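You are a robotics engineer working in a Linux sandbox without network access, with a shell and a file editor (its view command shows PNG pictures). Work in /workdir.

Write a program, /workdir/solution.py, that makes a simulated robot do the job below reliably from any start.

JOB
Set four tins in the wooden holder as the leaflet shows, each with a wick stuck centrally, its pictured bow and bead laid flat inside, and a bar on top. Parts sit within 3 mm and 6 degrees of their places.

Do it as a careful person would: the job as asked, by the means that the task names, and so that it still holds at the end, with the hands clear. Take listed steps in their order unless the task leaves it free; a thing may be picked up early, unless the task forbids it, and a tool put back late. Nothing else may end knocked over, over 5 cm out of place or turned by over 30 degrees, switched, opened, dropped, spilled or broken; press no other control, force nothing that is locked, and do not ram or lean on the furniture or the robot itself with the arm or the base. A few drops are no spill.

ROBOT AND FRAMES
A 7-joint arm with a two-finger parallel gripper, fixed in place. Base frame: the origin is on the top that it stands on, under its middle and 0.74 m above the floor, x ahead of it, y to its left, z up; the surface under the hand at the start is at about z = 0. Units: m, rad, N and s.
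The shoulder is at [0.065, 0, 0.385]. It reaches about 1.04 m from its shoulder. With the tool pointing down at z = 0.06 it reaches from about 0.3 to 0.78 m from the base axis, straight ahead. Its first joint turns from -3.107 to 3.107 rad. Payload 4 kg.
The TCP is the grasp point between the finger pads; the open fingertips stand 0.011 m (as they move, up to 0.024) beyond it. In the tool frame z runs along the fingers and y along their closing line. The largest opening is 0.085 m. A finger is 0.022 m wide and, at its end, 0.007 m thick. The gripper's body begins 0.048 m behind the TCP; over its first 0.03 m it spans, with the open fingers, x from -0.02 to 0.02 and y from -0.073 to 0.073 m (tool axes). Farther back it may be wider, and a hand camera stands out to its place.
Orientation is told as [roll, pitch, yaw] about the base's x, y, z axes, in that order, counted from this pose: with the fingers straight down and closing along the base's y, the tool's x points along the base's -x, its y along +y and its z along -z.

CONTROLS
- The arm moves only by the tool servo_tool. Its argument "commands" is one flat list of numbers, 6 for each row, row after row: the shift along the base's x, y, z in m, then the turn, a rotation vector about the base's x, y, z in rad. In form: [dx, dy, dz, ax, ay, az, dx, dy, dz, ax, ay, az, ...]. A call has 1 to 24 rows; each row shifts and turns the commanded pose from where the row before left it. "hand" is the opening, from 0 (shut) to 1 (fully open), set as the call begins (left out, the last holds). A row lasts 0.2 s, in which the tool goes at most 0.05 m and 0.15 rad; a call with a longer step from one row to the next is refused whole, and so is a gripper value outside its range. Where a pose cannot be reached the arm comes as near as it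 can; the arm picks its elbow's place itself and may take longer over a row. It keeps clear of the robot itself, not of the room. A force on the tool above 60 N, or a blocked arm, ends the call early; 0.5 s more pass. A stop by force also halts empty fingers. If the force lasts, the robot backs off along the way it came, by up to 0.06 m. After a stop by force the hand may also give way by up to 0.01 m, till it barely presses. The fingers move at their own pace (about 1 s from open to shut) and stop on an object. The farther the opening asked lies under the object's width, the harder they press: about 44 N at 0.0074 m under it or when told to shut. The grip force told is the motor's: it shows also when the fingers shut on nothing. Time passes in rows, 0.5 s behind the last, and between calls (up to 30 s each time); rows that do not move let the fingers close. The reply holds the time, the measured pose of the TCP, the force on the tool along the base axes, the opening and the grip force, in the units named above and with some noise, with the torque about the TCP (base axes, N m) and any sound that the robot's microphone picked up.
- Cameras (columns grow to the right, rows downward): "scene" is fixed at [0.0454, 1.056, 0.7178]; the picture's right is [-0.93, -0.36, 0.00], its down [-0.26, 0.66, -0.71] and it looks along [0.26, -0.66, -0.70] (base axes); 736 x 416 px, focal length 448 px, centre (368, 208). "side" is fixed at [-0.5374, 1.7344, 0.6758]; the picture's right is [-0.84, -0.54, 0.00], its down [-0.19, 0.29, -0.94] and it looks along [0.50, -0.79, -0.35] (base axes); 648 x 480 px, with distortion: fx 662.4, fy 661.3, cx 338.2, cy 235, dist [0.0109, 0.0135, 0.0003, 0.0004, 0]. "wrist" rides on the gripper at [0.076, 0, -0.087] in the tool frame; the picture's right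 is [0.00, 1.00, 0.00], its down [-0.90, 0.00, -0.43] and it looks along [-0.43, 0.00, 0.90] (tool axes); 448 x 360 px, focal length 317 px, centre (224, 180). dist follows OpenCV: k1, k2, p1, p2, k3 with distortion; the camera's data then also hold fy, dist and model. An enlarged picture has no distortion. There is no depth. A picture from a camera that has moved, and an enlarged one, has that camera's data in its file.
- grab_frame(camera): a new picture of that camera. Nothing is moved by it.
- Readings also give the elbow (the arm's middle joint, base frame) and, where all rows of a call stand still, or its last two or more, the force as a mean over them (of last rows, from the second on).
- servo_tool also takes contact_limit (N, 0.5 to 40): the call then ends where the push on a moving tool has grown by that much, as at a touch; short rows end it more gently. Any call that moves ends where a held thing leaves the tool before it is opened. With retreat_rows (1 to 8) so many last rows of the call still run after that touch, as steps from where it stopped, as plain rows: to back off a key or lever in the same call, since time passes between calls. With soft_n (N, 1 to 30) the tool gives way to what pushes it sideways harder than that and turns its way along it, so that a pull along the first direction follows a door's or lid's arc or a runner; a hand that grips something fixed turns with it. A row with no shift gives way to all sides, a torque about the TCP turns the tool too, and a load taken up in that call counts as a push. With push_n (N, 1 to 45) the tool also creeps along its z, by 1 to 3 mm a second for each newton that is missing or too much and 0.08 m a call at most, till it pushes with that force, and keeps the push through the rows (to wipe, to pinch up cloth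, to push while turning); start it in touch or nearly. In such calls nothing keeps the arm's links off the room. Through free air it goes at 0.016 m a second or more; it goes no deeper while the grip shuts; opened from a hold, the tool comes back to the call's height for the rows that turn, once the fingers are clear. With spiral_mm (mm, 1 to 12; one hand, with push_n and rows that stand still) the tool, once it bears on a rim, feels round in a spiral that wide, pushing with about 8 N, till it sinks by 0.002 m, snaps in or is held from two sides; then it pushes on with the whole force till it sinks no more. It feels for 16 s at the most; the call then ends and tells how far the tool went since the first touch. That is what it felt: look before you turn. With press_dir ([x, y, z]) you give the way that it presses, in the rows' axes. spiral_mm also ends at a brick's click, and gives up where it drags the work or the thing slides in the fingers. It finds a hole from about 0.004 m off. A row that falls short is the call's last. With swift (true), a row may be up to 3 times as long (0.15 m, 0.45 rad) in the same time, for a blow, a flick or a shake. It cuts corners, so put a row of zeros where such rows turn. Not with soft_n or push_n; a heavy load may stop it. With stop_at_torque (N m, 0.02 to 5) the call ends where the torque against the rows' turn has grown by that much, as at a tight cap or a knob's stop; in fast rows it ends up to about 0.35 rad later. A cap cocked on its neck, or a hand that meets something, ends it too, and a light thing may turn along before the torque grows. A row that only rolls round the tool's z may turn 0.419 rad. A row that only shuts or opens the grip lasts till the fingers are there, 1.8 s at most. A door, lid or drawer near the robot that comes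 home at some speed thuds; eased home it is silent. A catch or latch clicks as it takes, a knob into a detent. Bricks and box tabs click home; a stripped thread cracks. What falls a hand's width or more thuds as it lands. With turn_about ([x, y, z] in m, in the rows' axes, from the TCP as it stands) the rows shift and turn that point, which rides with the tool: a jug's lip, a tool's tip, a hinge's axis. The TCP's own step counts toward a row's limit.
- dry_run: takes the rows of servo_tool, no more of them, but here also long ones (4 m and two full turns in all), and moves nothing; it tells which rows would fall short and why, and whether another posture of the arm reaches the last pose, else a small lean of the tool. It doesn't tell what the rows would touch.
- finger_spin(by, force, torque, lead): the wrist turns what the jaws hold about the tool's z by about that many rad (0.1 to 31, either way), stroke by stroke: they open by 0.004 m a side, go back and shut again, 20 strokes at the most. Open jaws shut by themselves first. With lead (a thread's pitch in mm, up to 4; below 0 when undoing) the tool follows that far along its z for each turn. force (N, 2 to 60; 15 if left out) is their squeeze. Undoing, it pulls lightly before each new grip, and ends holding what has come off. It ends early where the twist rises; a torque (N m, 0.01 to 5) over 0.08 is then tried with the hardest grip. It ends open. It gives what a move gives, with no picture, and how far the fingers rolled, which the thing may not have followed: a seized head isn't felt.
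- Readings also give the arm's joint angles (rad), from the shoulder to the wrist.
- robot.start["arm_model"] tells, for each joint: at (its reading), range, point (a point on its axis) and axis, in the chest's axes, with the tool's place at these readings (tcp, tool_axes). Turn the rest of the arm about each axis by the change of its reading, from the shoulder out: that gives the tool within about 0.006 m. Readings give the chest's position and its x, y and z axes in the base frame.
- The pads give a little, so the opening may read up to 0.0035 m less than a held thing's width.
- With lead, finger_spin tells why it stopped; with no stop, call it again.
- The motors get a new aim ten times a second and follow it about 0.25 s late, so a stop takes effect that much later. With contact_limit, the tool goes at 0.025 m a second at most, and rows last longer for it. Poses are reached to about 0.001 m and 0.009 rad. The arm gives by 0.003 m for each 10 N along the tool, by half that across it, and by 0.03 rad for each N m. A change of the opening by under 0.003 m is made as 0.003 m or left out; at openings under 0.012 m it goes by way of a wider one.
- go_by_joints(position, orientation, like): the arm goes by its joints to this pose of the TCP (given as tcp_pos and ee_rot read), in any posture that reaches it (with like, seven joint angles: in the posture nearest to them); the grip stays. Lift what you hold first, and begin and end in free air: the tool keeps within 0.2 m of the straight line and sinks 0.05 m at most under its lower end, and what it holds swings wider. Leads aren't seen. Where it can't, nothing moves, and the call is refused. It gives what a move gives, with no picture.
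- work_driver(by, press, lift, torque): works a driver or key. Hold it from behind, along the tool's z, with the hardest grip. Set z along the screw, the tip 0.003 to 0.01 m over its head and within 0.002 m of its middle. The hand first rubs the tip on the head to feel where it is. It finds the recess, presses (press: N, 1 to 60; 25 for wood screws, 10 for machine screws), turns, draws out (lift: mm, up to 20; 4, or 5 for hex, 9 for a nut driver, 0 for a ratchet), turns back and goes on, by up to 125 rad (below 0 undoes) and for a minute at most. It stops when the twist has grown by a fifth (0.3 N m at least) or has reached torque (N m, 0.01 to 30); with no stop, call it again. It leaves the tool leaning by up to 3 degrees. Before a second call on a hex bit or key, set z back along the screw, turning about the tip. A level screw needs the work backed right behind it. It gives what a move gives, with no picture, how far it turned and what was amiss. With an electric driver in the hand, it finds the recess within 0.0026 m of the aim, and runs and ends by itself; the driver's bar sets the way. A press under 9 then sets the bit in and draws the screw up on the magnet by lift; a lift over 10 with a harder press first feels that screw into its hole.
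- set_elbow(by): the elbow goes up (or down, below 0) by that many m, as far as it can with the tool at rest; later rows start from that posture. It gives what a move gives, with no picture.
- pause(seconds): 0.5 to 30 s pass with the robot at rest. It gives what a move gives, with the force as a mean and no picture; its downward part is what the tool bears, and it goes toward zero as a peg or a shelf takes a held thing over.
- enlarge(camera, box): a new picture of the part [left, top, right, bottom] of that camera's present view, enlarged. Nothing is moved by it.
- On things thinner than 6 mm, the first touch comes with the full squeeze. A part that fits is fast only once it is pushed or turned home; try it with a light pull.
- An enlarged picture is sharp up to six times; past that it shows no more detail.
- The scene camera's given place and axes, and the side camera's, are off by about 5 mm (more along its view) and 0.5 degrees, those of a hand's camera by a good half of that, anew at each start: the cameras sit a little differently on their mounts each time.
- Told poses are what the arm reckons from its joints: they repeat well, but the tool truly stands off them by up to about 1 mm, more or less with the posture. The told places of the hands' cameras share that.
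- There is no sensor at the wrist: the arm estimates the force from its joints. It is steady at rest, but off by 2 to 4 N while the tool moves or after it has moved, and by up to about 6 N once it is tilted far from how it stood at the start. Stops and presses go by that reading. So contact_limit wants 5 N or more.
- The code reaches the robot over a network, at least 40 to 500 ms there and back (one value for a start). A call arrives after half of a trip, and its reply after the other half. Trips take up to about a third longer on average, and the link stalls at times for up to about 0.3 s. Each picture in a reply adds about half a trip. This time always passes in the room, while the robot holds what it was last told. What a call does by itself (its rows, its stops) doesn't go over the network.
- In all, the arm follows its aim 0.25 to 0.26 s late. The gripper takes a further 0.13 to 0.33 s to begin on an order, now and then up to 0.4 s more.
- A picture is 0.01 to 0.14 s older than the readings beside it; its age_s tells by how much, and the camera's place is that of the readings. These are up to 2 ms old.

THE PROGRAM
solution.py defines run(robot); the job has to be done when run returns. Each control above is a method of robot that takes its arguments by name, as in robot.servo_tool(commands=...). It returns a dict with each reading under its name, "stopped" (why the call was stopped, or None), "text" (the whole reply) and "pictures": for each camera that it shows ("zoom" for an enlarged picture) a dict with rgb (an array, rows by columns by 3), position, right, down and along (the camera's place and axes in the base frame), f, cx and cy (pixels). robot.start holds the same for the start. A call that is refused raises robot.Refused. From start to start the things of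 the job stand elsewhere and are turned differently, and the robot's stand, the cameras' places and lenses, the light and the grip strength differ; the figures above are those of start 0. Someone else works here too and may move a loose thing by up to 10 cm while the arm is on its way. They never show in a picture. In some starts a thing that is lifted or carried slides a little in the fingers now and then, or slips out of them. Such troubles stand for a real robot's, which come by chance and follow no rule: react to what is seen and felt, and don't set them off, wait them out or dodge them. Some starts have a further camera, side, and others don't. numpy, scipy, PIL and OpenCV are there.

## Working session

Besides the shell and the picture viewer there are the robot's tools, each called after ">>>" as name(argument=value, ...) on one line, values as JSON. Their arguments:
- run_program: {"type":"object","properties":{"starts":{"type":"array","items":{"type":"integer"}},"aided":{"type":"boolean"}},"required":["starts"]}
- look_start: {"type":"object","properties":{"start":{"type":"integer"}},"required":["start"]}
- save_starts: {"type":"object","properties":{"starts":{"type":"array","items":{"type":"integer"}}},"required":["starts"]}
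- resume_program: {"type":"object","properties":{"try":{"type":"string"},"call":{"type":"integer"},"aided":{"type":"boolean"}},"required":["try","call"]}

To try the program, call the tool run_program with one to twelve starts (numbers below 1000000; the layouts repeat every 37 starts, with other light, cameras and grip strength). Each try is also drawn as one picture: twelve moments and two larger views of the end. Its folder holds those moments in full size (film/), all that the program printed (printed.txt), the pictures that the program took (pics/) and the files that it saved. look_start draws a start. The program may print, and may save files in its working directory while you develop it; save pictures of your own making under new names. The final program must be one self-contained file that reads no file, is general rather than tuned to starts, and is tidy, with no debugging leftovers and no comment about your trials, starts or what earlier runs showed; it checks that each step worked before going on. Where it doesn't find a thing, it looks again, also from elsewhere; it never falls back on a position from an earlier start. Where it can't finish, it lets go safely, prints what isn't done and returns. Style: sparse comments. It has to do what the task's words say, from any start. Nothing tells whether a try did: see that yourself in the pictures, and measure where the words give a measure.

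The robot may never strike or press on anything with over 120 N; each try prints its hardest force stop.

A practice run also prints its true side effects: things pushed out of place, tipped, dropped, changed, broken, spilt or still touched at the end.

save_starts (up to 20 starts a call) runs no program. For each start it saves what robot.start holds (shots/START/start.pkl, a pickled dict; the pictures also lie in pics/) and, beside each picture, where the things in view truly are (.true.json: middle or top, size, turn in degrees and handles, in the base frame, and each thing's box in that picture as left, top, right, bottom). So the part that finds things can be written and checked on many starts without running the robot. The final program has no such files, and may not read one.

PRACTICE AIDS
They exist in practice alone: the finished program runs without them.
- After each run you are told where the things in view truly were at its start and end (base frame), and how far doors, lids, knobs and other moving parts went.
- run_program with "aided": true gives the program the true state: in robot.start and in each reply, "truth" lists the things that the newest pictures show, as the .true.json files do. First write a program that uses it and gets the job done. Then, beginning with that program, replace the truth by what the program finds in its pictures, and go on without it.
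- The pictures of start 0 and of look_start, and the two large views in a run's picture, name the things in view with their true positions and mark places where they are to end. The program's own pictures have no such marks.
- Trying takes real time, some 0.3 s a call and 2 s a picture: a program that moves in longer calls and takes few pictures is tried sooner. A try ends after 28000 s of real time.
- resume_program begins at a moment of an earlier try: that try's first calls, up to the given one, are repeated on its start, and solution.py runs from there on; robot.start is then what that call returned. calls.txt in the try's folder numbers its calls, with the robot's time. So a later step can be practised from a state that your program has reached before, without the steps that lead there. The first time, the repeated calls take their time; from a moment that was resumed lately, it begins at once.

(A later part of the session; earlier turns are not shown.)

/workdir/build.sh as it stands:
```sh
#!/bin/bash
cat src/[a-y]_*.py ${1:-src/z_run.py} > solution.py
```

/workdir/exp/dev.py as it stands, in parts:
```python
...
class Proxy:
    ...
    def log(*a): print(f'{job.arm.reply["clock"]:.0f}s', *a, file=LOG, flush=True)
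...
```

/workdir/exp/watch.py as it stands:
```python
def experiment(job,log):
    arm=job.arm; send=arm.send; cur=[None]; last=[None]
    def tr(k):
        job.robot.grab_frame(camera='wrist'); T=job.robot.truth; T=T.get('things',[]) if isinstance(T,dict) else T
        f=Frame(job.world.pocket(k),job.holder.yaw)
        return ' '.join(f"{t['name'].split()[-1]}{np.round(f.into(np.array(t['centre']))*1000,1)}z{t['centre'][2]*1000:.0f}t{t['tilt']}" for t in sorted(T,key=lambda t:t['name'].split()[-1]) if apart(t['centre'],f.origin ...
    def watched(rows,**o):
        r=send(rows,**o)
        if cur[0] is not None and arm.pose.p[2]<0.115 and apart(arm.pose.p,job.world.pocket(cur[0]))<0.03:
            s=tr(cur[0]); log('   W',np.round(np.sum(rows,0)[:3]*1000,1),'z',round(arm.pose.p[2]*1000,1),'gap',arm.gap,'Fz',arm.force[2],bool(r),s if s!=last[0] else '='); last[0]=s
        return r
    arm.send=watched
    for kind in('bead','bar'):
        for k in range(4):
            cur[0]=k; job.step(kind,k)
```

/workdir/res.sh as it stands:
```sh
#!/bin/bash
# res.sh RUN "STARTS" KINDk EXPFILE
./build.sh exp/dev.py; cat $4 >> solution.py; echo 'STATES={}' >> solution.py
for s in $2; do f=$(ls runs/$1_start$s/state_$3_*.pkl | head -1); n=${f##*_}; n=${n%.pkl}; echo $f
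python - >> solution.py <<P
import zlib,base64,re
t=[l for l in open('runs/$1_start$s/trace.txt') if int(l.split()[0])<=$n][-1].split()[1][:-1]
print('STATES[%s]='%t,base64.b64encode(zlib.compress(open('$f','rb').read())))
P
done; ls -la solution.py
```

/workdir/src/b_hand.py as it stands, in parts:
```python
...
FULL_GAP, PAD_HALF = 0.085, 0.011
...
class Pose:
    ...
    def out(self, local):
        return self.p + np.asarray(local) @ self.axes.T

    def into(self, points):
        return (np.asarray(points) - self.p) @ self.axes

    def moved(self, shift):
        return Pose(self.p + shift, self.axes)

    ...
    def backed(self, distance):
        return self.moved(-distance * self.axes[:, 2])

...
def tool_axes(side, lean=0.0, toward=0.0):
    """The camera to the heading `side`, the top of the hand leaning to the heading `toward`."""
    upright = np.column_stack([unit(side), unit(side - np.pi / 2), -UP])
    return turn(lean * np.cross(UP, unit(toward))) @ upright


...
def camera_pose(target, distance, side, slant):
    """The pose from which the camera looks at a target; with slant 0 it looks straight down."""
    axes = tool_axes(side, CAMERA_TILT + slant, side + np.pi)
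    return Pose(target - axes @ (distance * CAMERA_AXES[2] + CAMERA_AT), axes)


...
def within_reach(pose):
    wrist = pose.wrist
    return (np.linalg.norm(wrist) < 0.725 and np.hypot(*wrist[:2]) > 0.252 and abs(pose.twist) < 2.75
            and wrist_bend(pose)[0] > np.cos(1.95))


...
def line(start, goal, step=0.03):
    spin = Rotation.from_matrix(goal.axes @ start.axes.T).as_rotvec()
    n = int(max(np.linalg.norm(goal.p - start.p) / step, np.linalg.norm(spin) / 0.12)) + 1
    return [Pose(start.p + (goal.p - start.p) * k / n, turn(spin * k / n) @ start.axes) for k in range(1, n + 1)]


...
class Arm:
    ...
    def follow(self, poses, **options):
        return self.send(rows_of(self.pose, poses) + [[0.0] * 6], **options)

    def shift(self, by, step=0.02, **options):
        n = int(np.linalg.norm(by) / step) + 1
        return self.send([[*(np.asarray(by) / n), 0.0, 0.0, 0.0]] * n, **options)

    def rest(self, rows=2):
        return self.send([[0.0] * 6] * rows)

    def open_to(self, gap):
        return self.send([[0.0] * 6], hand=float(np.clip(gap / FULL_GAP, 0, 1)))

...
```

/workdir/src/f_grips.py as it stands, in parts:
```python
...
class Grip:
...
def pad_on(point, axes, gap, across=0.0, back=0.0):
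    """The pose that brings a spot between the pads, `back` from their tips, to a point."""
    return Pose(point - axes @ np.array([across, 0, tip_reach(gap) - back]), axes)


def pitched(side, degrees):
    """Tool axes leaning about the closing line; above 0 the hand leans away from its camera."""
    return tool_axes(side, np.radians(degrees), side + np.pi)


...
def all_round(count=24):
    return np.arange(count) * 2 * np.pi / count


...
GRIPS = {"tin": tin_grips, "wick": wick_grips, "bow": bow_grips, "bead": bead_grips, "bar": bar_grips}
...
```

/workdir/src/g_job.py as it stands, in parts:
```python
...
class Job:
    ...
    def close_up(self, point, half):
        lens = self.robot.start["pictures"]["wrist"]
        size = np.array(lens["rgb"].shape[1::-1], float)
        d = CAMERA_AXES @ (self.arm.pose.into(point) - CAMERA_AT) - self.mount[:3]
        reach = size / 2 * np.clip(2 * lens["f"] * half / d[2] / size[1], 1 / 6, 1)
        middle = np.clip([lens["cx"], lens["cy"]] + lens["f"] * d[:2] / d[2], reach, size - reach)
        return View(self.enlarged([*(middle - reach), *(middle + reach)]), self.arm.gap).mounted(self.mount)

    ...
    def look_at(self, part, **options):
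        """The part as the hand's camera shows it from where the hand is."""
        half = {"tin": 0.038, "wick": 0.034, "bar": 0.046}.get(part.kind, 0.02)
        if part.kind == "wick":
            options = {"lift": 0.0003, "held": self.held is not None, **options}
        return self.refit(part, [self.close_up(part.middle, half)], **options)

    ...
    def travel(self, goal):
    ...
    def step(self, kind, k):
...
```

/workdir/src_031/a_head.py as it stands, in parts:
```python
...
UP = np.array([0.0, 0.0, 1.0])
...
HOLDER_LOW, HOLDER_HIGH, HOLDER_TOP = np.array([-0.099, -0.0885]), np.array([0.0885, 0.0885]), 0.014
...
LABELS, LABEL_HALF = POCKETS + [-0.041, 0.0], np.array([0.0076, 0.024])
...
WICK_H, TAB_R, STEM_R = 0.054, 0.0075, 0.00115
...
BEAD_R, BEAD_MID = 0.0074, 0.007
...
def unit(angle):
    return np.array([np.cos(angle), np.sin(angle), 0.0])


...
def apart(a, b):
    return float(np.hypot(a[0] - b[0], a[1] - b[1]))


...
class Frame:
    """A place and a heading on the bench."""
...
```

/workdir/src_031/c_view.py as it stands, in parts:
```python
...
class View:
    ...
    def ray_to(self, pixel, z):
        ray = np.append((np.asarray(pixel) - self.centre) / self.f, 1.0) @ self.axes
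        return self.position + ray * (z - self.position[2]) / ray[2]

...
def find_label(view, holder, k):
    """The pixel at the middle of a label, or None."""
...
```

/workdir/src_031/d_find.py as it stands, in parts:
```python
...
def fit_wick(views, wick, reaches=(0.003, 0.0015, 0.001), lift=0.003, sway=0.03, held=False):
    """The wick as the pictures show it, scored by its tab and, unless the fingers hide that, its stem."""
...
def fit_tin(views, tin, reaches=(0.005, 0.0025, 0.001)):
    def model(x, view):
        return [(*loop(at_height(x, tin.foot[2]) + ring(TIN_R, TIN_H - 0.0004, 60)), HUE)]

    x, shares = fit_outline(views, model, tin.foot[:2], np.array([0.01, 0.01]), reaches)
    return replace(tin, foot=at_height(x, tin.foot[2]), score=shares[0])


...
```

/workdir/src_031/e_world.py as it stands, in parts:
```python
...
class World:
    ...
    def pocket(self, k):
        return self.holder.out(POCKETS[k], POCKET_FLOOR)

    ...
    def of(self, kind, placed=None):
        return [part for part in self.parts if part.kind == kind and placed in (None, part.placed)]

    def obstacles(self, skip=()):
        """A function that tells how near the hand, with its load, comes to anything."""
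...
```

```bash
cd /workdir; cut -c1-200 runs/039_start5/log.txt | tr -s ' ' | grep -v STOP | grep -E ' W |INSP|look|!!' | head -70
```

```text
890s look #0 bead [ -69.23 -198.89 4. ] yaw -98.4 sc 0.96 d [-0.47 0.27] 0.0 TRUE [ -69.42 -199.5 11. ] yaw 0 tilt 0
909s W [ 14.1 242. 25.9] z 103.0 gap 0.0143 Fz -0.4 False bead[-13.5 0.5]z80t0 bow[11.5 -0.5]z13t0 tin[-0.5 -0.5]z19t0
911s look #1 tin [-45. 42.78 6. ] yaw 0.0 sc 0.99 d [ 0.55 -0.37] 0.0 TRUE [-46.54 42.52 19. ] yaw 123 tilt 0
911s look #2 bead [-58.49 43.43 72.8 ] yaw 66.3 sc 0.96 d [1.38 0.44] 0.0 TRUE [-59.54 43.51 80. ] yaw 164 tilt 0
913s W [ 0.8 -0.6 0. ] z 103.3 gap 0.0143 Fz -2.2 False bead[-12.5 -0.5]z80t0 bow[11.5 -0.5]z13t0 tin[-0.5 -0.5]z19t0
915s W [ 0.4 0.1 -61.7] z 41.6 gap 0.0143 Fz -1.8 False bead[-12.5 -0.5]z18t0 bow[11.5 -0.5]z13t0 tin[-0.5 -0.5]z19t0
917s W [-0.2 0.3 0. ] z 42.0 gap 0.0143 Fz -1.7 False bead[-12.5 0.5]z19t0 bow[11.5 -0.5]z13t0 tin[-0.5 -0.5]z19t0
918s W [ 0.1 -0.4 -0.2] z 41.7 gap 0.0143 Fz -1.6 False bead[-12.5 -0.5]z19t0 bow[11.5 -0.5]z13t0 tin[-0.5 -0.5]z19t0
919s W [-0.3 0.2 -0. ] z 41.9 gap 0.0143 Fz -1.6 False bead[-12.5 0.5]z18t0 bow[11.5 -0.5]z13t0 tin[-0.5 -0.5]z19t0
921s W [-0.4 0. 0. ] z 41.8 gap 0.0143 Fz -1.6 False =
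922s W [-1.4 0. 0. ] z 41.8 gap 0.0143 Fz -1.2 False bead[-14.5 0.5]z18t0 bow[11.5 -0.5]z13t0 tin[-0.5 -0.5]z19t0
924s W [ 0. 0. -9.] z 38.8 gap 0.0143 Fz -0.3 True bead[-14.5 0.5]z16t1 bow[11.5 -0.5]z13t0 tin[-0.5 -0.5]z19t0
925s W [ 0. 0. -6.] z 38.7 gap 0.0143 Fz 0.0 True bead[-14.5 0.5]z15t2 bow[11.5 -0.5]z12t0 tin[-0.5 -0.5]z19t0
925s look #3 tin [-45.15 42.48 6. ] yaw 0.0 sc 1.00 d [-0.16 -0.3 ] 0.0 TRUE [-46.54 42.52 19. ] yaw 123 tilt 0
925s look #4 bead [-59.55 43.21 8. ] yaw 66.3 sc 0.81 d [1.11 0.15] 0.0 TRUE [-60.54 43.51 16. ] yaw 164 tilt 2
928s W [0. 0. 0.] z 38.8 gap 0.0168 Fz 0.2 False bead[-14.5 0.5]z16t1 bow[10.5 -0.5]z13t1 tin[-1.5 -0.5]z19t1
929s W [0. 0. 0.] z 38.8 gap 0.0168 Fz 0.3 False =
932s W [ 0. 0. 12.] z 50.4 gap 0.0176 Fz -1.7 False bead[-14.5 0.5]z16t0 bow[10.5 0.5]z13t0 tin[-0.5 -0.5]z19t0
934s W [ 0. 0. 58.] z 108.9 gap 0.0176 Fz -0.7 False =
936s W [0. 0. 0.] z 108.1 gap 0.0848 Fz -0.7 False =
939s INSPECT #6 0 | tin [-0.28 0. ] 0.0 m0.09 s1.00 t0 | wick [-1.81 0.43] 0.0 m0.62 s0.84 t0 | bow [10.41 0.79] 0.9 m0.68 s0.94 t0 | bead [-14.1 0.53] 0.0 m0.53 s0.95 t0
945s W [35.4 -7.9 -5.5] z 95.9 gap 0.0104 Fz -0.7 False =
948s W [ -1.2 0.6 -51.6] z 43.9 gap 0.0104 Fz -0.3 False =
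949s W [ 0.5 -0.5 0. ] z 44.1 gap 0.0104 Fz -0.8 False =
951s W [ 0. 0. -8.] z 40.6 gap 0.0104 Fz -0.1 True bead[-14.5 0.5]z15t0 bow[10.5 0.5]z12t0 tin[-0.5 -0.5]z19t0
952s W [ 0. 0. -4.5] z 40.6 gap 0.0104 Fz -0.4 True =
954s W [ 0. 0. -0.9] z 40.6 gap 0.0104 Fz 1.3 False =
955s W [ 0.3 -0.3 0. ] z 40.6 gap 0.0104 Fz 1.4 False =
956s W [ 0.5 -0.4 0. ] z 40.6 gap 0.0104 Fz 1.5 False =
958s W [ 0.4 -0.3 0. ] z 40.8 gap 0.0104 Fz 1.6 False bead[-14.5 0.5]z15t0 bow[11.5 0.5]z12t0 tin[-0.5 -0.5]z19t0
959s W [ 0.1 -0.1 0. ] z 40.8 gap 0.0104 Fz 1.7 False =
961s W [ 0. 0. 60.] z 99.7 gap 0.0104 Fz -2.0 False bead[-14.5 0.5]z16t0 bow[11.5 -0.5]z13t0 tin[-0.5 -0.5]z19t0
963s W [0. 0. 0.] z 99.2 gap 0.0851 Fz -2.1 False =
968s INSPECT #8 0 | tin [-0.3 0.06] 0.0 m0.10 s1.00 t0 | wick [-2.8 0.44] 0.0 m0.94 s0.94 t0 | bow [11.43 0.12] 0.7 m0.91 s0.94 t0 | bead [-14.08 0.54] 0.0 m0.52 s0.95 t0
980s look #9 bead [ -27.18 -199.03 4. ] yaw -104.0 sc 0.92 d [-0.3 0.1] 0.0 TRUE [ -27.42 -199.47 11. ] yaw 0 tilt 0
1004s W [ 64.1 242.1 26.2] z 101.2 gap 0.0148 Fz -2.0 False bead[-14.5 -0.4]z78t1 bow[11.5 0.6]z13t0 tin[-0.5 -0.4]z19t0
1007s look #10 tin [46.31 42.9 6. ] yaw 0.0 sc 0.98 d [ 0.4 -0.05] 0.0 TRUE [45.46 42.56 19. ] yaw -116 tilt 0
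1007s look #11 bead [33.14 42.76 71.29] yaw 75.3 sc 0.92 d [ 1.32 -0.05] 0.0 TRUE [32.46 42.56 78. ] yaw 179 tilt 1
1009s W [1.1 0.4 0. ] z 101.0 gap 0.0148 Fz -1.6 False bead[-13.5 0.6]z78t1 bow[11.5 0.6]z13t0 tin[-0.5 -0.4]z19t0
1011s W [ 0.2 0. -59.7] z 41.7 gap 0.0148 Fz -1.7 False bead[-12.5 -0.4]z19t1 bow[11.5 0.6]z13t0 tin[-0.5 -0.4]z19t0
1012s W [-0.4 0. 0. ] z 42.0 gap 0.0148 Fz -1.7 False bead[-12.5 0.6]z19t1 bow[11.5 0.6]z13t0 tin[-0.5 -0.4]z19t0
1014s W [-1.5 0. 0. ] z 41.7 gap 0.0148 Fz -1.5 False bead[-14.5 0.6]z19t1 bow[11.5 0.6]z13t0 tin[-0.5 -0.4]z19t0
1015s W [-0.1 0. 0. ] z 41.8 gap 0.0148 Fz -1.5 False =
1016s W [-0.2 0. 0. ] z 41.8 gap 0.0148 Fz -1.5 False =
1018s W [-0.2 0. 0. ] z 41.8 gap 0.0148 Fz -1.5 False =
1019s W [ 0. 0. -9.] z 38.5 gap 0.0148 Fz -1.3 True bead[-14.5 0.6]z15t1 bow[11.5 0.6]z12t0 tin[-0.5 -0.4]z19t0
1021s W [ 0. 0. -5.7] z 38.4 gap 0.0148 Fz -1.4 True =
1021s look #12 tin [46.1 43.09 6. ] yaw 0.0 sc 1.00 d [-0.21 0.19] 0.0 TRUE [45.46 42.56 19. ] yaw -116 tilt 0
1021s look #13 bead [31.75 44.09 8. ] yaw 75.3 sc 0.78 d [0.54 0.28] 0.0 TRUE [31.46 43.56 16. ] yaw 179 tilt 1
1023s W [ 2.3 -0.7 2. ] z 40.7 gap 0.0148 Fz -2.5 False bead[-12.5 -0.4]z17t1 bow[11.5 0.6]z12t0 tin[-0.5 -0.4]z19t0
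1024s W [ 0.1 0.3 -0.1] z 40.4 gap 0.0148 Fz -2.4 False =
1026s W [0.1 0.4 0. ] z 40.5 gap 0.0148 Fz -2.4 False =
1027s W [ 0.1 0.4 -0. ] z 40.5 gap 0.0148 Fz -1.7 False bead[-11.5 0.6]z17t1 bow[11.5 0.6]z12t0 tin[-0.5 -0.4]z19t0
1028s W [-0.4 0. 0. ] z 40.2 gap 0.0148 Fz -1.2 False bead[-12.5 1.6]z17t1 bow[11.5 0.6]z12t0 tin[-0.5 -0.4]z19t0
1030s W [-1.3 0. 0. ] z 40.2 gap 0.0148 Fz -1.4 False bead[-13.5 1.6]z17t1 bow[11.5 0.6]z12t0 tin[-0.5 -0.4]z19t0
1031s W [ 0. 0. -9.] z 38.3 gap 0.0148 Fz 0.2 True bead[-13.5 1.6]z15t1 bow[11.5 0.6]z12t0 tin[-0.5 -0.4]z19t0
1033s W [ 0. 0. -7.1] z 38.3 gap 0.0148 Fz -0.1 True =
1033s look #14 tin [46.12 42.91 6. ] yaw 0.0 sc 1.00 d [ 0.03 -0.19] 0.0 TRUE [45.46 42.56 19. ] yaw -116 tilt 0
1033s look #15 bead [32.74 44.43 8. ] yaw 75.3 sc 0.77 d [0.53 0.22] 0.0 TRUE [32.46 44.56 15. ] yaw 179 tilt 1
1036s W [0. 0. 0.] z 38.4 gap 0.0165 Fz -0.2 False bead[-13.5 0.6]z16t1 bow[11.5 0.6]z13t1 tin[-0.5 0.6]z20t1
1037s W [0. 0. 0.] z 38.3 gap 0.0165 Fz -0.6 False =
1039s W [0. 0. 0.] z 38.5 gap 0.0188 Fz -0.2 False bead[-14.5 0.6]z16t1 bow[11.5 0.6]z13t1 tin[-0.5 0.6]z19t1
1040s W [0. 0. 0.] z 38.5 gap 0.0188 Fz 0.0 False =
1042s W [ 0. 0. 12.] z 50.3 gap 0.0188 Fz -2.6 False bead[-14.5 0.6]z28t1 bow[11.5 0.6]z25t1 tin[-0.5 0.6]z31t1
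1044s W [ 0. 0. 58.] z 108.2 gap 0.0188 Fz -1.6 False bead[-13.5 0.6]z85t1 bow[11.5 0.6]z83t1 tin[-0.5 -0.4]z89t1
1046s W [0. 0. 0.] z 108.3 gap 0.0851 Fz -1.8 False bow[ 3.5 -22.4]z22t5 tin[ -3.5 -29.4]z28t0
!! bead 2: the tin is not in its place
1148s W [ 296.7 -195.7 -196.1] z 104.7 gap 0.0851 Fz -1.5 False =
```

```bash
cd /workdir; python - <<'E'
s=open('exp/watch.py').read()
i=s.index("    for kind in('bead'")
open('exp/watch.py','w').write(s[:i].replace('def experiment(job,log):','def watch(job,log):')+"    return cur\n")
E
cat exp/watch.py > exp/w2.py; cat >> exp/w2.py <<'E'
PAR=[6,0.0018,0.002]
def bead_grips(bead, world):
    L,b0,z0=PAR
    for side, lean in itertools.product(all_round(), (L, -L, 18, -18, 26, -26)):
        beyond, below = (b0, z0) if abs(lean) == L else (0.003, 0.0025)
        corner = bead.foot + (BEAD_MID - below) * UP - np.sign(lean) * beyond * unit(side)
        yield Grip(pad_on(corner, pitched(side, lean), 0.0148, -np.sign(lean) * PAD_HALF), 0.022, 0.0148, 0.011,
                   abs(lean) / 30 + 0.3 * (lean < 0), direct=abs(lean) == L)
GRIPS['bead']=bead_grips
def experiment(job,log):
    arm=job.arm
    for g in (0.02,0.021,0.022,0.0235,0.011,0.0155,0.014,0.017):
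        arm.open_to(g); arm.rest(1); log('ask',g,arm.gap)
    cur=watch(job,log)
    def release(by):
        before=arm.gap; job.held=None
        for e in STEPS:
            arm.open_to(before+e); arm.rest(1); log('  ask',before+e,arm.gap,arm.reply['grip_force'],arm.reply['text'][:150] if e==STEPS[0] else '')
            if arm.gap>before+0.0005: break
    old=job.release; job.release=lambda by: release(by) if by==0.003 else old(by)
    for k,par in enumerate(([5,0.0018,0.0025],[5,0.0018,0.0015],[5,0.0018,0.0015],[3,0.0018,0.001])):
        globals()['STEPS']=(0.001,0.0016,0.003)
        PAR[:]=par; cur[0]=k; log('PAR',par); job.step('bead',k)
    job.release=old
    for k in range(4):
        cur[0]=k; job.step('bar',k)
E
./res.sh 038 5 bead0 exp/w2.py
```

```text
runs/038_start5/state_bead0_628.pkl
-rw-r--r-- 1 agent agent 594659 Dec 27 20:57 solution.py
```

>>> resume_program(try="038_start5", call=628, aided=true)

```text
start 5: the program ran to its end; ended at 1486 s after 549 calls; force stops 0; side effects: none; picture: runs/040_start5/film.png
truly, at the start (base frame, m): unwicked tin middle [0.151, 0.612, 0.013], turned 170.0 degrees; tabbed wick middle [0.115, 0.343, 0.027], turned 168.0 degrees; puffy black bow middle [0.251, 0.297, 0.008], turned -80.0 degrees; large yellow bead middle [0.209, 0.251, 0.011], turned -90.0 degrees; wick bar middle [0.438, 0.747, 0.006], turned 74.0 degrees; unwicked tin middle [0.137, 0.772, 0.013], turned 146.0 degrees; tabbed wick middle [0.401, 0.3, 0.027], turned -107.0 degrees; puffy red bow middle [0.167, 0.297, 0.008], turned -105.0 degrees; large green bead middle [0.293, 0.251, 0.011], turned -90.0 degrees; wick bar middle [0.375, 0.463, 0.006], turned -29.0 degrees; unwicked tin middle [0.266,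 0.701, 0.013], turned 91.0 degrees; tabbed wick middle [0.064, 0.284, 0.027], turned 19.0 degrees; puffy blue bow middle [0.293, 0.297, 0.008], turned -90.0 degrees; large pink bead middle [0.167, 0.251, 0.011], turned -90.0 degrees; wick bar middle [0.316, 0.797, 0.006], turned 42.0 degrees; unwicked tin middle [0.366, 0.628, 0.013], turned 19.0 degrees
truly, at the end (base frame, m): unwicked tin middle [0.282, 0.493, 0.019], turned 154.0 degrees; tabbed wick middle [0.28, 0.493, 0.035], turned -176.0 degrees; puffy black bow middle [0.294, 0.493, 0.013], turned -90.0 degrees; large yellow bead middle [0.268, 0.493, 0.016], turned -168.0 degrees; wick bar middle [0.281, 0.407, 0.035], turned 91.0 degrees; unwicked tin middle [0.19, 0.407, 0.019], turned 134.0 degrees; tabbed wick middle [0.28, 0.407, 0.035], turned -72.0 degrees; puffy red bow middle [0.293, 0.407, 0.013], turned -90.0 degrees; large green bead middle [0.265, 0.408, 0.016], turned -139.0 degrees; wick bar middle [0.28, 0.494, 0.035], turned -90.0 degrees; unwicked tin middle [0.282, 0.407, 0.019], turned 80.0 degrees; tabbed wick middle [0.188, 0.407, 0.035], turned 19.0 degrees; puffy blue bow middle [0.201, 0.493, 0.013], turned -90.0 degrees; large pink bead middle [0.176, 0.493, 0.016], turned 87.0 degrees; wick bar middle [0.189, 0.407, 0.035], turned 90.0 degrees; unwicked tin middle [0.19, 0.493, 0.019], turned 31.0 degrees
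All four tins are ready.
real 300
```

```bash
cd /workdir; cut -c1-260 runs/040_start5/log.txt | tr -s ' ' | grep -v STOP | grep -E ' W |INSP|ask|PAR|!!|look.*bead' | grep -v '=$' | sed 's/ s[01]\.[0-9]*//g; s/gap 0.0/g/; s/False//; s/TRUE.*//' | awk '!/ W /||/z [345][0-9]\./'
```

```text
870s ask 0.02 0.0199
872s ask 0.021 0.0199
875s ask 0.022 0.0232
877s ask 0.0235 0.0232
879s ask 0.011 0.0109
881s ask 0.0155 0.0151
883s ask 0.014 0.0151
885s ask 0.017 0.0179
885s PAR [5, 0.0018, 0.0025]
898s look #0 bead [ -69.38 -198.92 4. ] yaw -98.4 sc 0.96 d [-0.63 0.24] 0.0 
923s look #2 bead [-57.81 43.65 73. ] yaw 80.5 sc 0.95 d [ 1.97 -0.13] 0.0 
927s W [ 0.3 0.8 -61.9] z 40.2 g148 Fz -0.7  bead[-12.5 0.5]z18t1 bow[11.5 -0.5]z13t0 tin[-0.5 -0.5]z19t0
930s W [-1.5 0. 0. ] z 40.4 g148 Fz -1.6  bead[-14.5 0.5]z18t1 bow[11.5 -0.5]z13t0 tin[-0.5 -0.5]z19t0
932s W [ 0. 0. -9.] z 37.6 g148 Fz -1.1 True bead[-14.5 1.5]z16t1 bow[12.5 -0.5]z13t0 tin[-0.5 -0.5]z19t0
933s W [ 0. 0. -6.2] z 37.7 g148 Fz -0.4 True bead[-14.5 1.5]z16t1 bow[11.5 -0.5]z13t0 tin[-0.5 -0.5]z19t0
933s look #4 bead [-59.5 44.44 8. ] yaw 80.6 sc 0.82 d [1.52 0.27] 0.0 
936s W [ 1.6 -1.6 2. ] z 39.7 g148 Fz -1.0  bead[-12.5 -0.5]z17t1 bow[12.5 -0.5]z13t0 tin[-0.5 -0.5]z19t0
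938s W [-1.2 0. 0. ] z 39.6 g148 Fz -0.4  bead[-14.5 -0.5]z17t1 bow[12.5 -0.5]z13t0 tin[-0.5 -0.5]z19t0
940s W [ 0. 0. -9.] z 37.6 g148 Fz 0.0 True bead[-14.5 -0.5]z15t1 bow[13.5 -1.5]z12t0 tin[-0.5 -0.5]z19t0
942s look #6 bead [-59.2 42.86 8. ] yaw 80.6 sc 0.84 d [1.72 0.4 ] 0.0 
945s W [0. 0. 0.] z 37.9 g16 Fz -0.7  bead[-14.5 -1.5]z16t0 bow[12.5 -2.5]z13t0 tin[-0.5 -0.5]z19t0
946s ask 0.0158 0.016 0.0 clock: 945.9
956s INSPECT #8 0 | tin [-0.01 -0.63] 0.0 m0.21 t0 | wick [-2.96 -0.46] 0.0 m1.00 t0 | bow [12.75 -2.02] -1.3 m1.39 t0 | bead [-14.25 -0.68] 0.0 m0.60 t0
967s W [ 0. 0. -8.] z 40.8 g104 Fz -0.6 True bead[-14.5 -1.5]z15t0 bow[12.5 -2.5]z12t0 tin[-0.5 -0.5]z19t0
972s W [-1.4 0.5 0. ] z 40.5 g104 Fz 1.5  bead[-14.5 -1.5]z15t0 bow[12.5 -1.5]z12t0 tin[-0.5 -0.5]z19t0
975s W [-1.7 1. 0. ] z 40.5 g104 Fz 2.4  bead[-15.5 -0.5]z15t0 bow[10.5 -0.5]z12t0 tin[-0.5 -0.5]z19t0
979s W [-0.1 0.1 0. ] z 40.5 g104 Fz 2.3  bead[-15.5 -0.5]z15t0 bow[10.5 -0.5]z12t0 tin[-1.5 -0.5]z19t0
986s INSPECT #10 0 | tin [-0.27 -0.36] 0.0 m0.15 t0 | wick [-2.82 0.36] 0.0 m0.95 t0 | bow [10.42 -0.31] 0.0 m0.62 t0 | bead [-14.46 -0.43] 0.0 m0.64 t0
986s PAR [5, 0.0018, 0.0015]
994s look #11 bead [ -26.73 -198.98 4. ] yaw -104.0 sc 0.92 d [0.14 0.15] 0.0 
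1012s look #13 bead [31.91 42.72 70.75] yaw 178.2 sc 0.93 d [ 0.26 -0.53] 0.0 
1016s W [ 0. -0.2 -60.1] z 42.4 g14 Fz -2.7  bead[-12.5 0.6]z18t1 bow[11.5 0.6]z13t0 tin[-0.5 -0.4]z19t0
1019s W [-1.7 0. 0. ] z 42.1 g14 Fz -1.8  bead[-14.5 0.6]z18t1 bow[11.5 0.6]z13t0 tin[-0.5 -0.4]z19t0
1020s W [ 0. 0. -9.] z 39.4 g14 Fz -0.7 True bead[-14.5 0.6]z15t1 bow[11.5 0.6]z12t0 tin[-0.5 -0.4]z19t0
1022s look #15 bead [32.43 44.17 8. ] yaw 178.2 sc 0.72 d [0.38 0.06] 0.0 
1024s W [ 2. -1.1 2. ] z 41.4 g14 Fz -1.7  bead[-12.5 -0.4]z18t1 bow[11.5 0.6]z12t0 tin[-0.5 -0.4]z19t0
1026s W [0.2 0.4 0. ] z 41.4 g14 Fz -0.7  bead[-12.5 -0.4]z17t1 bow[11.5 0.6]z12t0 tin[-0.5 -0.4]z19t0
1028s W [-1.6 0. 0. ] z 41.0 g14 Fz -0.5  bead[-14.5 -0.4]z17t1 bow[11.5 0.6]z12t0 tin[-0.5 -0.4]z19t0
1030s W [ 0. 0. -9.] z 39.2 g14 Fz -0.9 True bead[-14.5 0.6]z15t1 bow[11.5 0.6]z12t0 tin[-0.5 -0.4]z19t0
1032s W [ 0. 0. -7.2] z 39.3 g14 Fz -0.8 True bead[-14.5 0.6]z15t1 bow[11.5 -0.4]z12t0 tin[-0.5 -0.4]z19t0
1032s look #17 bead [32.76 43.32 8. ] yaw 178.2 sc 0.73 d [0.11 0.01] 0.0 
1035s ask 0.015 0.014 5.3 clock: 1035.1
1037s W [0. 0. 0.] z 39.3 g165 Fz -0.7  bead[-14.5 -0.4]z16t0 bow[11.5 -0.4]z13t0 tin[-0.5 -0.4]z19t0
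1038s ask 0.015600000000000001 0.0165 0.1 
1048s INSPECT #19 1 | tin [-0.02 -0.08] 0.0 m0.03 t0 | wick [-1.63 0.55] 0.0 m0.58 t0 | bow [11.5 -0.27] 0.1 m0.85 t0 | bead [-14.02 -0.19] 0.0 m0.48 t0
1048s PAR [5, 0.0018, 0.0015]
1055s look #20 bead [ 57.23 -198.73 4. ] yaw -134.1 sc 0.94 d [-0.05 0.23] 0.0 
1075s look #22 bead [ 31.54 -44.33 72.01] yaw 168.5 sc 0.94 d [ 0.08 -0.3 ] 0.0 
1080s W [ -0.1 -0.1 -60.9] z 41.9 g14 Fz -1.1  bead[-12.5 -0.4]z18t1 bow[11.5 -1.4]z13t0 tin[-0.5 -0.4]z19t0
1081s W [-0.4 0. 0. ] z 42.1 g14 Fz -1.6  bead[-13.5 -0.4]z18t1 bow[11.5 -1.4]z13t0 tin[-0.5 -0.4]z19t0
1084s W [-0.3 0. 0. ] z 41.9 g14 Fz -0.8  bead[-14.5 0.6]z18t1 bow[11.5 -1.4]z13t0 tin[-0.5 -0.4]z19t0
1085s W [ 0. 0. -9.] z 39.5 g14 Fz 0.4 True bead[-14.5 0.6]z16t1 bow[11.5 -0.4]z12t0 tin[-0.5 -0.4]z19t0
1087s look #24 bead [ 32.1 -42.72 8. ] yaw 168.1 sc 0.71 d [-0.35 -0.35] 0.0 
1089s W [ 2.4 -0.9 2. ] z 41.4 g14 Fz -0.2  bead[-12.5 -1.4]z18t1 bow[11.5 -0.4]z13t0 tin[-0.5 -0.4]z19t0
1092s W [-1.4 0. 0. ] z 41.0 g14 Fz -0.2  bead[-13.5 -1.4]z18t1 bow[11.5 -0.4]z13t0 tin[-0.5 -0.4]z19t0
1094s W [ 0. 0. -9.] z 39.3 g14 Fz 0.0 True bead[-13.5 -0.4]z16t1 bow[11.5 -0.4]z12t0 tin[-0.5 -0.4]z19t0
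1095s look #26 bead [ 33.16 -43.73 8. ] yaw 168.1 sc 0.75 d [-0.4 -0.26] 0.0 
1099s ask 0.015 0.014 5.0 clock: 1098.6
1100s W [0. 0. 0.] z 39.2 g165 Fz -0.7  bead[-13.5 -0.4]z16t0 bow[11.5 -1.4]z13t0 tin[-0.5 -0.4]z19t0
1102s ask 0.015600000000000001 0.0165 0.1 
1112s INSPECT #28 2 | tin [ 0.03 -0.5 ] 0.0 m0.17 t0 | wick [-2.11 -0.06] 0.0 m0.73 t0 | bow [11.99 -0.73] -1.2 m1.01 t0 | bead [-13.24 -0.55] 0.0 m0.28 t0
1125s W [ 0. 0. -8.] z 40.5 g104 Fz 0.4 True bead[-14.5 -1.4]z15t1 bow[11.5 -1.4]z12t0 tin[-0.5 -0.4]z19t0
1126s W [ 0. 0. -4.5] z 40.5 g104 Fz -0.1 True bead[-14.5 -1.4]z15t1 bow[12.5 -1.4]z12t0 tin[-0.5 -0.4]z19t0
1128s W [ 0. 0. -0.9] z 40.5 g104 Fz 1.5  bead[-14.5 -1.4]z15t0 bow[11.5 -1.4]z12t0 tin[-0.5 -0.4]z19t0
1133s W [-0.4 0.2 0. ] z 40.6 g104 Fz 2.2  bead[-14.5 -0.4]z15t0 bow[10.5 -0.4]z12t0 tin[-0.5 -0.4]z19t0
1142s INSPECT #30 2 | tin [-0.07 -0.33] 0.0 m0.11 t0 | wick [-1.99 0.06] 0.0 m0.66 t0 | bow [10.95 -0.36] -0.1 m0.71 t0 | bead [-13.54 -0.4 ] 0.0 m0.34 t0
1142s PAR [3, 0.0018, 0.001]
1147s look #31 bead [ 15.38 -198.82 4. ] yaw -77.5 sc 0.93 d [0.15 0.22] 0.0 
1165s look #33 bead [-60.01 -43.44 71.64] yaw -137.7 sc 0.93 d [ 0.35 -0.05] 0.0 
1181s look #35 bead [-59.63 -42.48 8. ] yaw -137.8 sc 0.67 d [ 0.13 -0.27] 0.0 
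1193s look #37 bead [-58.89 -43.21 8. ] yaw -137.8 sc 0.67 d [0.07 0.14] 0.0 
1196s ask 0.0142 0.0132 4.5 clock: 1196.2
1199s ask 0.0148 0.0157 0.1 
1209s INSPECT #39 3 | tin [-0.19 -0.08] 0.0 m0.07 t0 | wick [-1.81 0.76] 0.0 m0.65 t0 | bow [11.61 -0.29] 0.3 m0.93 t0 | bead [-13.29 0.04] 0.0 m0.23 t0
1249s W [ 0.1 0. -6.7] z 57.9 g14 Fz -0.6  bead[-14.5 -0.5]z16t0 bow[10.5 -0.5]z13t0 tin[-0.5 -0.5]z19t0
1259s INSPECT #46 0 | tin [-0.29 -0.07] 0.0 m0.10 t0 | wick [-2.84 0.64] 0.0 m0.97 t0 | bow [10.39 -0.02] 0.0 m0.62 t0 | bead [-14.49 -0.15] 0.0 m0.63 t0 | bar [-0.96 0.35] 0.7 m0.34 t0
1300s W [-1. 0.2 -7.1] z 56.9 g14 Fz 0.5  bar[-2.5 0.6]z35t0 bead[-14.5 -0.4]z15t0 bow[11.5 -0.4]z12t0 tin[-0.5 -0.4]z19t0
1302s W [0. 0. 0.] z 55.4 g216 Fz -1.7  bar[-2.5 0.6]z35t0 bead[-14.5 -0.4]z16t0 bow[11.5 -0.4]z13t0 tin[-0.5 -0.4]z19t0
1311s INSPECT #53 1 | tin [-0.06 -0.14] 0.0 m0.05 t0 | wick [-1.68 0.49] 0.0 m0.58 t0 | bow [11.46 -0.33] 0.1 m0.85 t0 | bead [-14.06 -0.25] 0.0 m0.49 t0 | bar [-1.55 0.79] -0.2 m0.58 t0
1387s W [-0.2 0.1 -6.7] z 57.7 g14 Fz 0.2  bar[-2.5 -0.4]z35t1 bead[-17.5 0.6]z16t30 bow[10.5 -0.4]z13t0 tin[-0.5 -0.4]z19t0
1388s W [0. 0. 0.] z 57.7 g221 Fz -0.5  bar[-1.5 -0.4]z35t0 bead[-17.5 0.6]z16t31 bow[10.5 -0.4]z13t0 tin[-0.5 -0.4]z19t0
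1397s INSPECT #63 2 | tin [-0.17 -0.16] 0.0 m0.08 t0 | wick [-2.09 0.23] 0.0 m0.70 t0 | bow [10.85 -0.19] -0.1 m0.71 t0 | bead [-13.65 -0.23] 0.0 m0.36 t31 | bar [-1.43 0.24] 0.6 m0.48 t0
1472s W [-0. 0.1 -7.6] z 57.6 g14 Fz 2.1  bar[-1.5 -0.5]z35t0 tin[-0.5 -0.5]z19t0
1483s INSPECT #73 3 | tin [0.16 0.17] 0.0 m0.08 t0 | wick [-1.46 1.01] 0.0 m0.61 t0 | bow [11.97 -0.04] 0.3 m0.97 t0 | bead [-12.93 0.29] 0.0 m0.17 t0 | bar [-0.56 -0.39] 0.5 m0.30 t0
!! All four tins are ready.
!! real 300
```

```bash
cd /workdir; cut -c1-260 runs/040_start5/log.txt | tr -s ' ' | awk '$1+0>1225' | grep -v STOP | grep -E ' W |look|feel' | sed 's/ s[01]\.[0-9]*//g; s/gap 0.0/g/; s/False//' | awk '($1+0>1235&&$1+0<1256)||($1+0>1288&&$1+0<1306)||($1+0>1372&&$1+0<1392)||($1+0>1455)' | cut -c1-170
```

```text
1239s W [156.3 109.4 30.1] z 100.5 g14 Fz -1.1  bead[-15.5 -0.5]z16t0 bow[10.5 -0.5]z13t0 tin[-0.5 -0.5]z19t0
1241s look #43 tin [-46.39 43.49 6. ] yaw 0.0 sc 0.89 d [-0.12 0.85] 0.0 TRUE [-46.54 42.52 19. ] yaw 121 tilt 0
1241s look #44 bar [-47.05 43.1 71.6 ] yaw 89.8 sc 0.70 d [ 0.88 -0.2 ] -0.3 TRUE [138.47 12.61 6. ] yaw 61 tilt 0
1243s W [-2.7 0.8 -6.6] z 93.6 g14 Fz -1.0  =
1246s W [ 0. 0. -16.] z 77.6 g14 Fz -1.4  =
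1246s feel [ -0. -0. -16.]  z 77.6 F [-0.1 -0.3 -1.4]
1247s W [ 2.1 -0.2 -13.8] z 63.5 g14 Fz -0.7  =
1249s W [ 0.1 0. -6.7] z 57.9 g14 Fz -0.6  bead[-14.5 -0.5]z16t0 bow[10.5 -0.5]z13t0 tin[-0.5 -0.5]z19t0
1249s feel [ 0.05 0.04 -6.7 ]  z 57.9 F [-0.1 1. -0.6]
1251s W [0. 0. 0.] z 57.3 g216 Fz -0.6  =
1252s W [0. 0. 0.] z 57.2 g216 Fz -0.7  =
1291s W [-1.8 -1.8 -6.8] z 92.5 g14 Fz 0.5  bar[-2.5 -0.4]z70t0 bead[-14.5 -0.4]z16t0 bow[11.5 -0.4]z13t0 tin[-0.5 -0.4]z19t0
1293s W [ 0. 0. -16.] z 76.3 g14 Fz -0.6  bar[-2.5 -0.4]z54t0 bead[-14.5 -0.4]z16t0 bow[11.5 -0.4]z13t0 tin[-0.5 -0.4]z19t0
1293s feel [ -0. -0. -16.]  z 76.3 F [ 0. 0.2 -0.6]
1294s W [ 0.7 0.2 -13.5] z 62.9 g14 Fz -0.5  bar[-1.5 -1.4]z41t0 bead[-14.5 -0.4]z16t0 bow[11.5 -0.4]z13t0 tin[-0.5 -0.4]z19t0
1296s W [-0. 0.4 -0. ] z 63.2 g14 Fz -0.6  bar[-2.5 -0.4]z41t0 bead[-14.5 -0.4]z16t0 bow[11.5 -0.4]z13t0 tin[-0.5 -0.4]z19t0
1297s W [ 0.4 0. -0.2] z 63.2 g14 Fz -0.7  =
1299s W [ 0.3 0. -0.2] z 62.9 g14 Fz -1.4  bar[-1.5 -0.4]z41t0 bead[-14.5 -0.4]z16t0 bow[11.5 -0.4]z13t0 tin[-0.5 -0.4]z19t0
1300s W [-1. 0.2 -7.1] z 56.9 g14 Fz 0.5  bar[-2.5 0.6]z35t0 bead[-14.5 -0.4]z15t0 bow[11.5 -0.4]z12t0 tin[-0.5 -0.4]z19t0
1300s feel [-0.99 0.22 -7.1 ]  z 56.9 F [-0.5 -0.5 0.5]
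1302s W [0. 0. 0.] z 55.4 g216 Fz -1.7  bar[-2.5 0.6]z35t0 bead[-14.5 -0.4]z16t0 bow[11.5 -0.4]z13t0 tin[-0.5 -0.4]z19t0
1303s W [0. 0. 0.] z 55.5 g216 Fz -1.8  =
1375s W [ 224. -163. 29.9] z 100.0 g14 Fz -1.4  bar[-1.5 -0.4]z77t1 bead[-14.5 -0.4]z16t0 bow[10.5 -0.4]z13t0 tin[-0.5 -0.4]z19t0
1375s look #60 tin [ 45.8 -42.56 6. ] yaw 0.0 sc 0.90 d [-0.13 0.76] 0.0 TRUE [ 45.5 -43.44 19. ] yaw 170 tilt 0
1375s look #61 bar [ 44.67 -42.93 71.1 ] yaw 89.2 sc 0.70 d [-0.2 -0.44] -0.5 TRUE [ 44.5 -43.44 77. ] yaw -180 tilt 1
1377s W [-1.7 1.5 -6.1] z 94.5 g14 Fz -0.8  bar[-2.5 0.6]z71t1 bead[-14.5 -0.4]z16t0 bow[10.5 -0.4]z13t0 tin[-0.5 -0.4]z19t0
1378s W [-0.2 0. -0.3] z 94.6 g14 Fz -0.7  =
1380s W [-0.2 0. -0.4] z 93.2 g14 Fz 0.0  bar[-3.5 0.6]z70t1 bead[-14.5 -0.4]z16t0 bow[10.5 -0.4]z13t0 tin[-0.5 -0.4]z19t0
1381s W [0.2 0.3 0.3] z 93.2 g14 Fz -0.7  bar[-3.5 1.6]z70t1 bead[-14.5 -0.4]z16t0 bow[10.5 -0.4]z13t0 tin[-0.5 -0.4]z19t0
1383s W [ 0. 0. -16.] z 77.4 g14 Fz -1.8  bar[-3.5 1.6]z54t1 bead[-17.5 0.6]z16t30 bow[10.5 -0.4]z13t0 tin[-0.5 -0.4]z19t0
1383s feel [ -0. -0. -16.]  z 77.4 F [-0.7 -0.3 -1.8]
1385s W [ 2. -1.5 -13.5] z 63.6 g14 Fz -0.6  bar[-1.5 -0.4]z41t1 bead[-17.5 0.6]z16t30 bow[10.5 -0.4]z13t0 tin[-0.5 -0.4]z19t0
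1387s W [-0.2 0.1 -6.7] z 57.7 g14 Fz 0.2  bar[-2.5 -0.4]z35t1 bead[-17.5 0.6]z16t30 bow[10.5 -0.4]z13t0 tin[-0.5 -0.4]z19t0
1387s feel [-0.22 0.13 -6.7 ]  z 57.7 F [0. 0. 0.2]
1388s W [0. 0. 0.] z 57.7 g221 Fz -0.5  bar[-1.5 -0.4]z35t0 bead[-17.5 0.6]z16t31 bow[10.5 -0.4]z13t0 tin[-0.5 -0.4]z19t0
1390s W [0. 0. 0.] z 57.7 g221 Fz -0.6  =
1456s feel [ 0.25 -0.02 -13.77]  z 28.4 F [-0.8 0.7 0.5]
1465s W [ 131.7 -163. 29.5] z 100.0 g14 Fz -2.4  bar[-0.5 -0.5]z77t0 tin[-0.5 -0.5]z19t0
1465s look #70 tin [-46.22 -42.16 6. ] yaw 0.0 sc 0.92 d [-0.02 0.92] 0.0 TRUE [-46.5 -43.48 19. ] yaw -136 tilt 0
1465s look #71 bar [-46.02 -41.82 71.6 ] yaw 89.3 sc 0.70 d [0.41 1.22] -0.6 TRUE [-46.5 -43.48 77. ] yaw -180 tilt 0
1467s W [-1.8 0.1 -6.6] z 93.4 g14 Fz -1.7  bar[-1.5 -0.5]z70t0 tin[-0.5 -0.5]z19t0
1469s W [ 0. 0. -16.] z 76.5 g14 Fz -1.0  bar[-2.5 -0.5]z54t0 tin[-0.5 -0.5]z19t0
1469s feel [ -0. -0. -16.]  z 76.5 F [-0.4 -1.2 -1. ]
1471s W [ 1.2 -0.3 -13.1] z 64.0 g14 Fz -0.7  bar[-1.5 -1.5]z41t0 tin[-0.5 -0.5]z19t0
1472s W [-0. 0.1 -7.6] z 57.6 g14 Fz 2.1  bar[-1.5 -0.5]z35t0 tin[-0.5 -0.5]z19t0
1472s feel [-0.05 0.1 -7.6 ]  z 57.6 F [-1.4 -1. 2.1]
1474s W [0. 0. 0.] z 56.4 g216 Fz -0.3  =
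1476s W [0. 0. 0.] z 56.5 g216 Fz -0.3  =
```

```bash
cd /workdir; cat > exp/bias.py <<'E'
def experiment(job,log):
    arm=job.arm; h=job.world.holder; arm.open_to(FULL_GAP)
    for k in (0,1):
        tin,wick=job.done['tin'][k],job.done['wick'][k]; f=Frame(job.world.pocket(k),h.yaw)
        for side in (0,90,180,270):
            for slant,dist in ((0,.205),(-25,.205),(25,.205)):
                pose=camera_pose(job.world.pocket(k),dist,h.yaw+np.radians(side),np.radians(slant))
                if not within_reach(pose) or job.world.obstacles()(pose,FULL_GAP)<0.01: continue
                job.travel(pose); lab=h.out(LABELS[k],HOLDER_TOP)
                v=job.close_up(lab,0.036); px=find_label(v,h,k)
                off=f.into(f.origin+v.ray_to(px,HOLDER_TOP)-lab) if px is not None else np.full(2,np.nan)
                v=job.close_up(tin.middle+0.01*UP,0.042)
                t=fit_tin([v],tin); w=fit_wick([v],wick,(0.002,0.001,0.0007),lift=0.0001,sway=0.001,held=True); w2=fit_wick([v],wick,lift=0.0001,sway=0.05)
                log(k,side,slant,'cam',f.into(v.position)*1000,'lab',off*1000,'tin-lab',(f.into(t.foot)-off)*1000,'wick-tin',(f.into(w.foot)-f.into(t.foot))*1000,'tip-tin',(f.into(w2.foot+WICK_H*w2.axis)-f.into(t.foot))*1000,round(t.score,2),round(w.score,2))
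    bar=min(job.world.of('bar'),key=lambda b:apart(b.foot,h.origin))
    for flip in (0,np.pi):
        f=bar.frame; ax=tool_axes(bar.yaw+flip); arm.open_to(0.04)
        for back,aside in ((0.065,0.05),(0.065,0),(0.03,0),(0.0,0)):
            pose=pad_on(bar.foot+0.004*UP,ax,0.014).backed(back).moved(-aside*ax[:,0])
            if not within_reach(pose): continue
            if back==0.065: job.travel(pose)
            else: arm.follow(line(arm.pose,pose))
            b=job.look_at(bar); log('BAR',round(flip),back,aside,f.into(b.foot)*1000,b.score)
        arm.shift(0.06*UP)
E
./res.sh 038 5 bow0 exp/bias.py
```

```text
runs/038_start5/state_bow0_386.pkl
-rw-r--r-- 1 agent agent 594092 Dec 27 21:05 solution.py
```

>>> resume_program(try="038_start5", call=386, aided=true)

```text
start 5: the program ran to its end; ended at 680 s after 85 calls; force stops 0; side effects: none; picture: runs/041_start5/film.png
truly, at the start (base frame, m): unwicked tin middle [0.151, 0.612, 0.013], turned 170.0 degrees; tabbed wick middle [0.115, 0.343, 0.027], turned 168.0 degrees; puffy black bow middle [0.251, 0.297, 0.008], turned -80.0 degrees; large yellow bead middle [0.209, 0.251, 0.011], turned -90.0 degrees; wick bar middle [0.438, 0.747, 0.006], turned 74.0 degrees; unwicked tin middle [0.137, 0.772, 0.013], turned 146.0 degrees; tabbed wick middle [0.401, 0.3, 0.027], turned -107.0 degrees; puffy red bow middle [0.167, 0.297, 0.008], turned -105.0 degrees; large green bead middle [0.293, 0.251, 0.011], turned -90.0 degrees; wick bar middle [0.375, 0.463, 0.006], turned -29.0 degrees; unwicked tin middle [0.266, 0.701, 0.013], turned 91.0 degrees; tabbed wick middle [0.064, 0.284, 0.027], turned 19.0 degrees; puffy blue bow middle [0.293, 0.297, 0.008], turned -90.0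 degrees; large pink bead middle [0.167, 0.251, 0.011], turned -90.0 degrees; wick bar middle [0.316, 0.797, 0.006], turned 42.0 degrees; unwicked tin middle [0.366, 0.628, 0.013], turned 19.0 degrees
truly, at the end (base frame, m): unwicked tin middle [0.281, 0.493, 0.019], turned 154.0 degrees; tabbed wick middle [0.28, 0.493, 0.035], turned -175.0 degrees; puffy black bow middle [0.251, 0.297, 0.008], turned -80.0 degrees; large yellow bead middle [0.209, 0.251, 0.011], turned -90.0 degrees; wick bar middle [0.438, 0.747, 0.006], turned 74.0 degrees; unwicked tin middle [0.19, 0.407, 0.019], turned 134.0 degrees; tabbed wick middle [0.28, 0.407, 0.035], turned -72.0 degrees; puffy red bow middle [0.167, 0.297, 0.008], turned -105.0 degrees; large green bead middle [0.293, 0.251, 0.011], turned -90.0 degrees; wick bar middle [0.375, 0.463, 0.006], turned -29.0 degrees; unwicked tin middle [0.282, 0.407, 0.019], turned 80.0 degrees; tabbed wick middle [0.188, 0.407, 0.035], turned 19.0 degrees; puffy blue bow middle [0.293, 0.297, 0.008], turned -90.0 degrees; large pink bead middle [0.167, 0.251, 0.011], turned -90.0 degrees; wick bar middle [0.316, 0.797, 0.006], turned 42.0 degrees; unwicked tin middle [0.19, 0.493, 0.019], turned 33.0 degrees
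Not done: bow 1, bow 2, bow 3, bow 4, bead 1, bead 2, bead 3, bead 4, bar 1, bar 2, bar 3, bar 4
real 55
```

```bash
cd /workdir; grep -E 'cam|BAR' runs/041_start5/log.txt | tr -s ' ' | cut -d' ' -f2-
```

```text
0 0 0 cam [ 0.27 -0.78] lab [-0.16 -0.26] tin-lab [ 0.55 -0.53] wick-tin [-2.28 0.4 ] tip-tin [-2.4 0.44] 1.0 1.0
0 0 -25 cam [87.81 -1.74] lab [-0.09 -0.08] tin-lab [ 0.87 -0.43] wick-tin [-3.16 -0.21] tip-tin [-3.83 0.21] 1.0 0.97
0 90 0 cam [0.13 0.72] lab [-0.02 -0.02] tin-lab [ 0.44 -0.47] wick-tin [-2.4 0.23] tip-tin [-2.44 0.22] 1.0 1.0
0 90 -25 cam [ 1.41 87.78] lab [-0.06 0.1 ] tin-lab [0.21 0.62] wick-tin [-2.42 -1.03] tip-tin [-2.59 -0.67] 1.0 0.84
0 180 0 cam [1.06 1.82] lab [-0.18 0.35] tin-lab [ 0.47 -0.47] wick-tin [-2.51 0.21] tip-tin [-2.56 0.2 ] 1.0 1.0
0 180 -25 cam [-88.12 0.87] lab [-0.12 0.2 ] tin-lab [-0.73 -0.23] wick-tin [-1.42 -0.41] tip-tin [-0.73 0.05] 1.0 0.98
1 0 0 cam [ 0.45 -0.43] lab [-0.01 -0.15] tin-lab [-0.4 -0.56] wick-tin [-2.17 0.47] tip-tin [-2.12 0.49] 1.0 1.0
1 0 -25 cam [87.92 -0.19] lab [nan nan] tin-lab [nan nan] wick-tin [-2.86 -0.25] tip-tin [-3.27 0.02] 1.0 0.96
1 0 25 cam [-87.78 -0.56] lab [ 0.17 -0.31] tin-lab [-1.45 -0.24] wick-tin [-1.15 -0.07] tip-tin [-0.41 -0.15] 1.0 0.97
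1 90 0 cam [ 1.57 -0.03] lab [-0.01 -0.02] tin-lab [-0.44 -0.46] wick-tin [-1.82 0.2 ] tip-tin [-1.88 0.21] 1.0 1.0
1 90 -25 cam [ 1.92 86.92] lab [-0.05 -0.11] tin-lab [-0.44 0.57] wick-tin [-2. -0.53] tip-tin [-2.31 -0.2 ] 1.0 0.84
1 90 25 cam [ 1.29 -88.17] lab [ 0.18 -0.08] tin-lab [-0.36 -0.86] wick-tin [-2.27 0.5 ] tip-tin [-2.21 1.26] 1.0 0.98
1 180 0 cam [0.66 1.15] lab [-0.17 0.21] tin-lab [-0.47 -0.5 ] wick-tin [-1.91 0.14] tip-tin [-1.97 0.14] 1.0 1.0
1 180 -25 cam [-87.4 1. ] lab [0.11 0.09] tin-lab [-1.33 -0.14] wick-tin [-1.21 -0.21] tip-tin [-0.49 -0.08] 1.0 0.98
1 270 -25 cam [ -0.81 -88.82] lab [-0.4 0.04] tin-lab [-0.42 -0.94] wick-tin [-2.14 0.52] tip-tin [-2.27 1.37] 1.0 0.99
BAR 0 0.065 0.05 [ 0.32 -0.14] 1.0
BAR 0 0.065 0 [ 0.64 -0.28] 1.0
BAR 0 0.03 0 [ 0.84 -0.05] 1.0
BAR 0 0.0 0 [ 0.67 -0.06] 1.0
BAR 3 0.065 0.05 [-0.42 0.17] 1.0
BAR 3 0.065 0 [-0.75 0.13] 1.0
BAR 3 0.03 0 [-0.86 0.23] 1.0
BAR 3 0.0 0 [-0.98 0.27] 1.0
```

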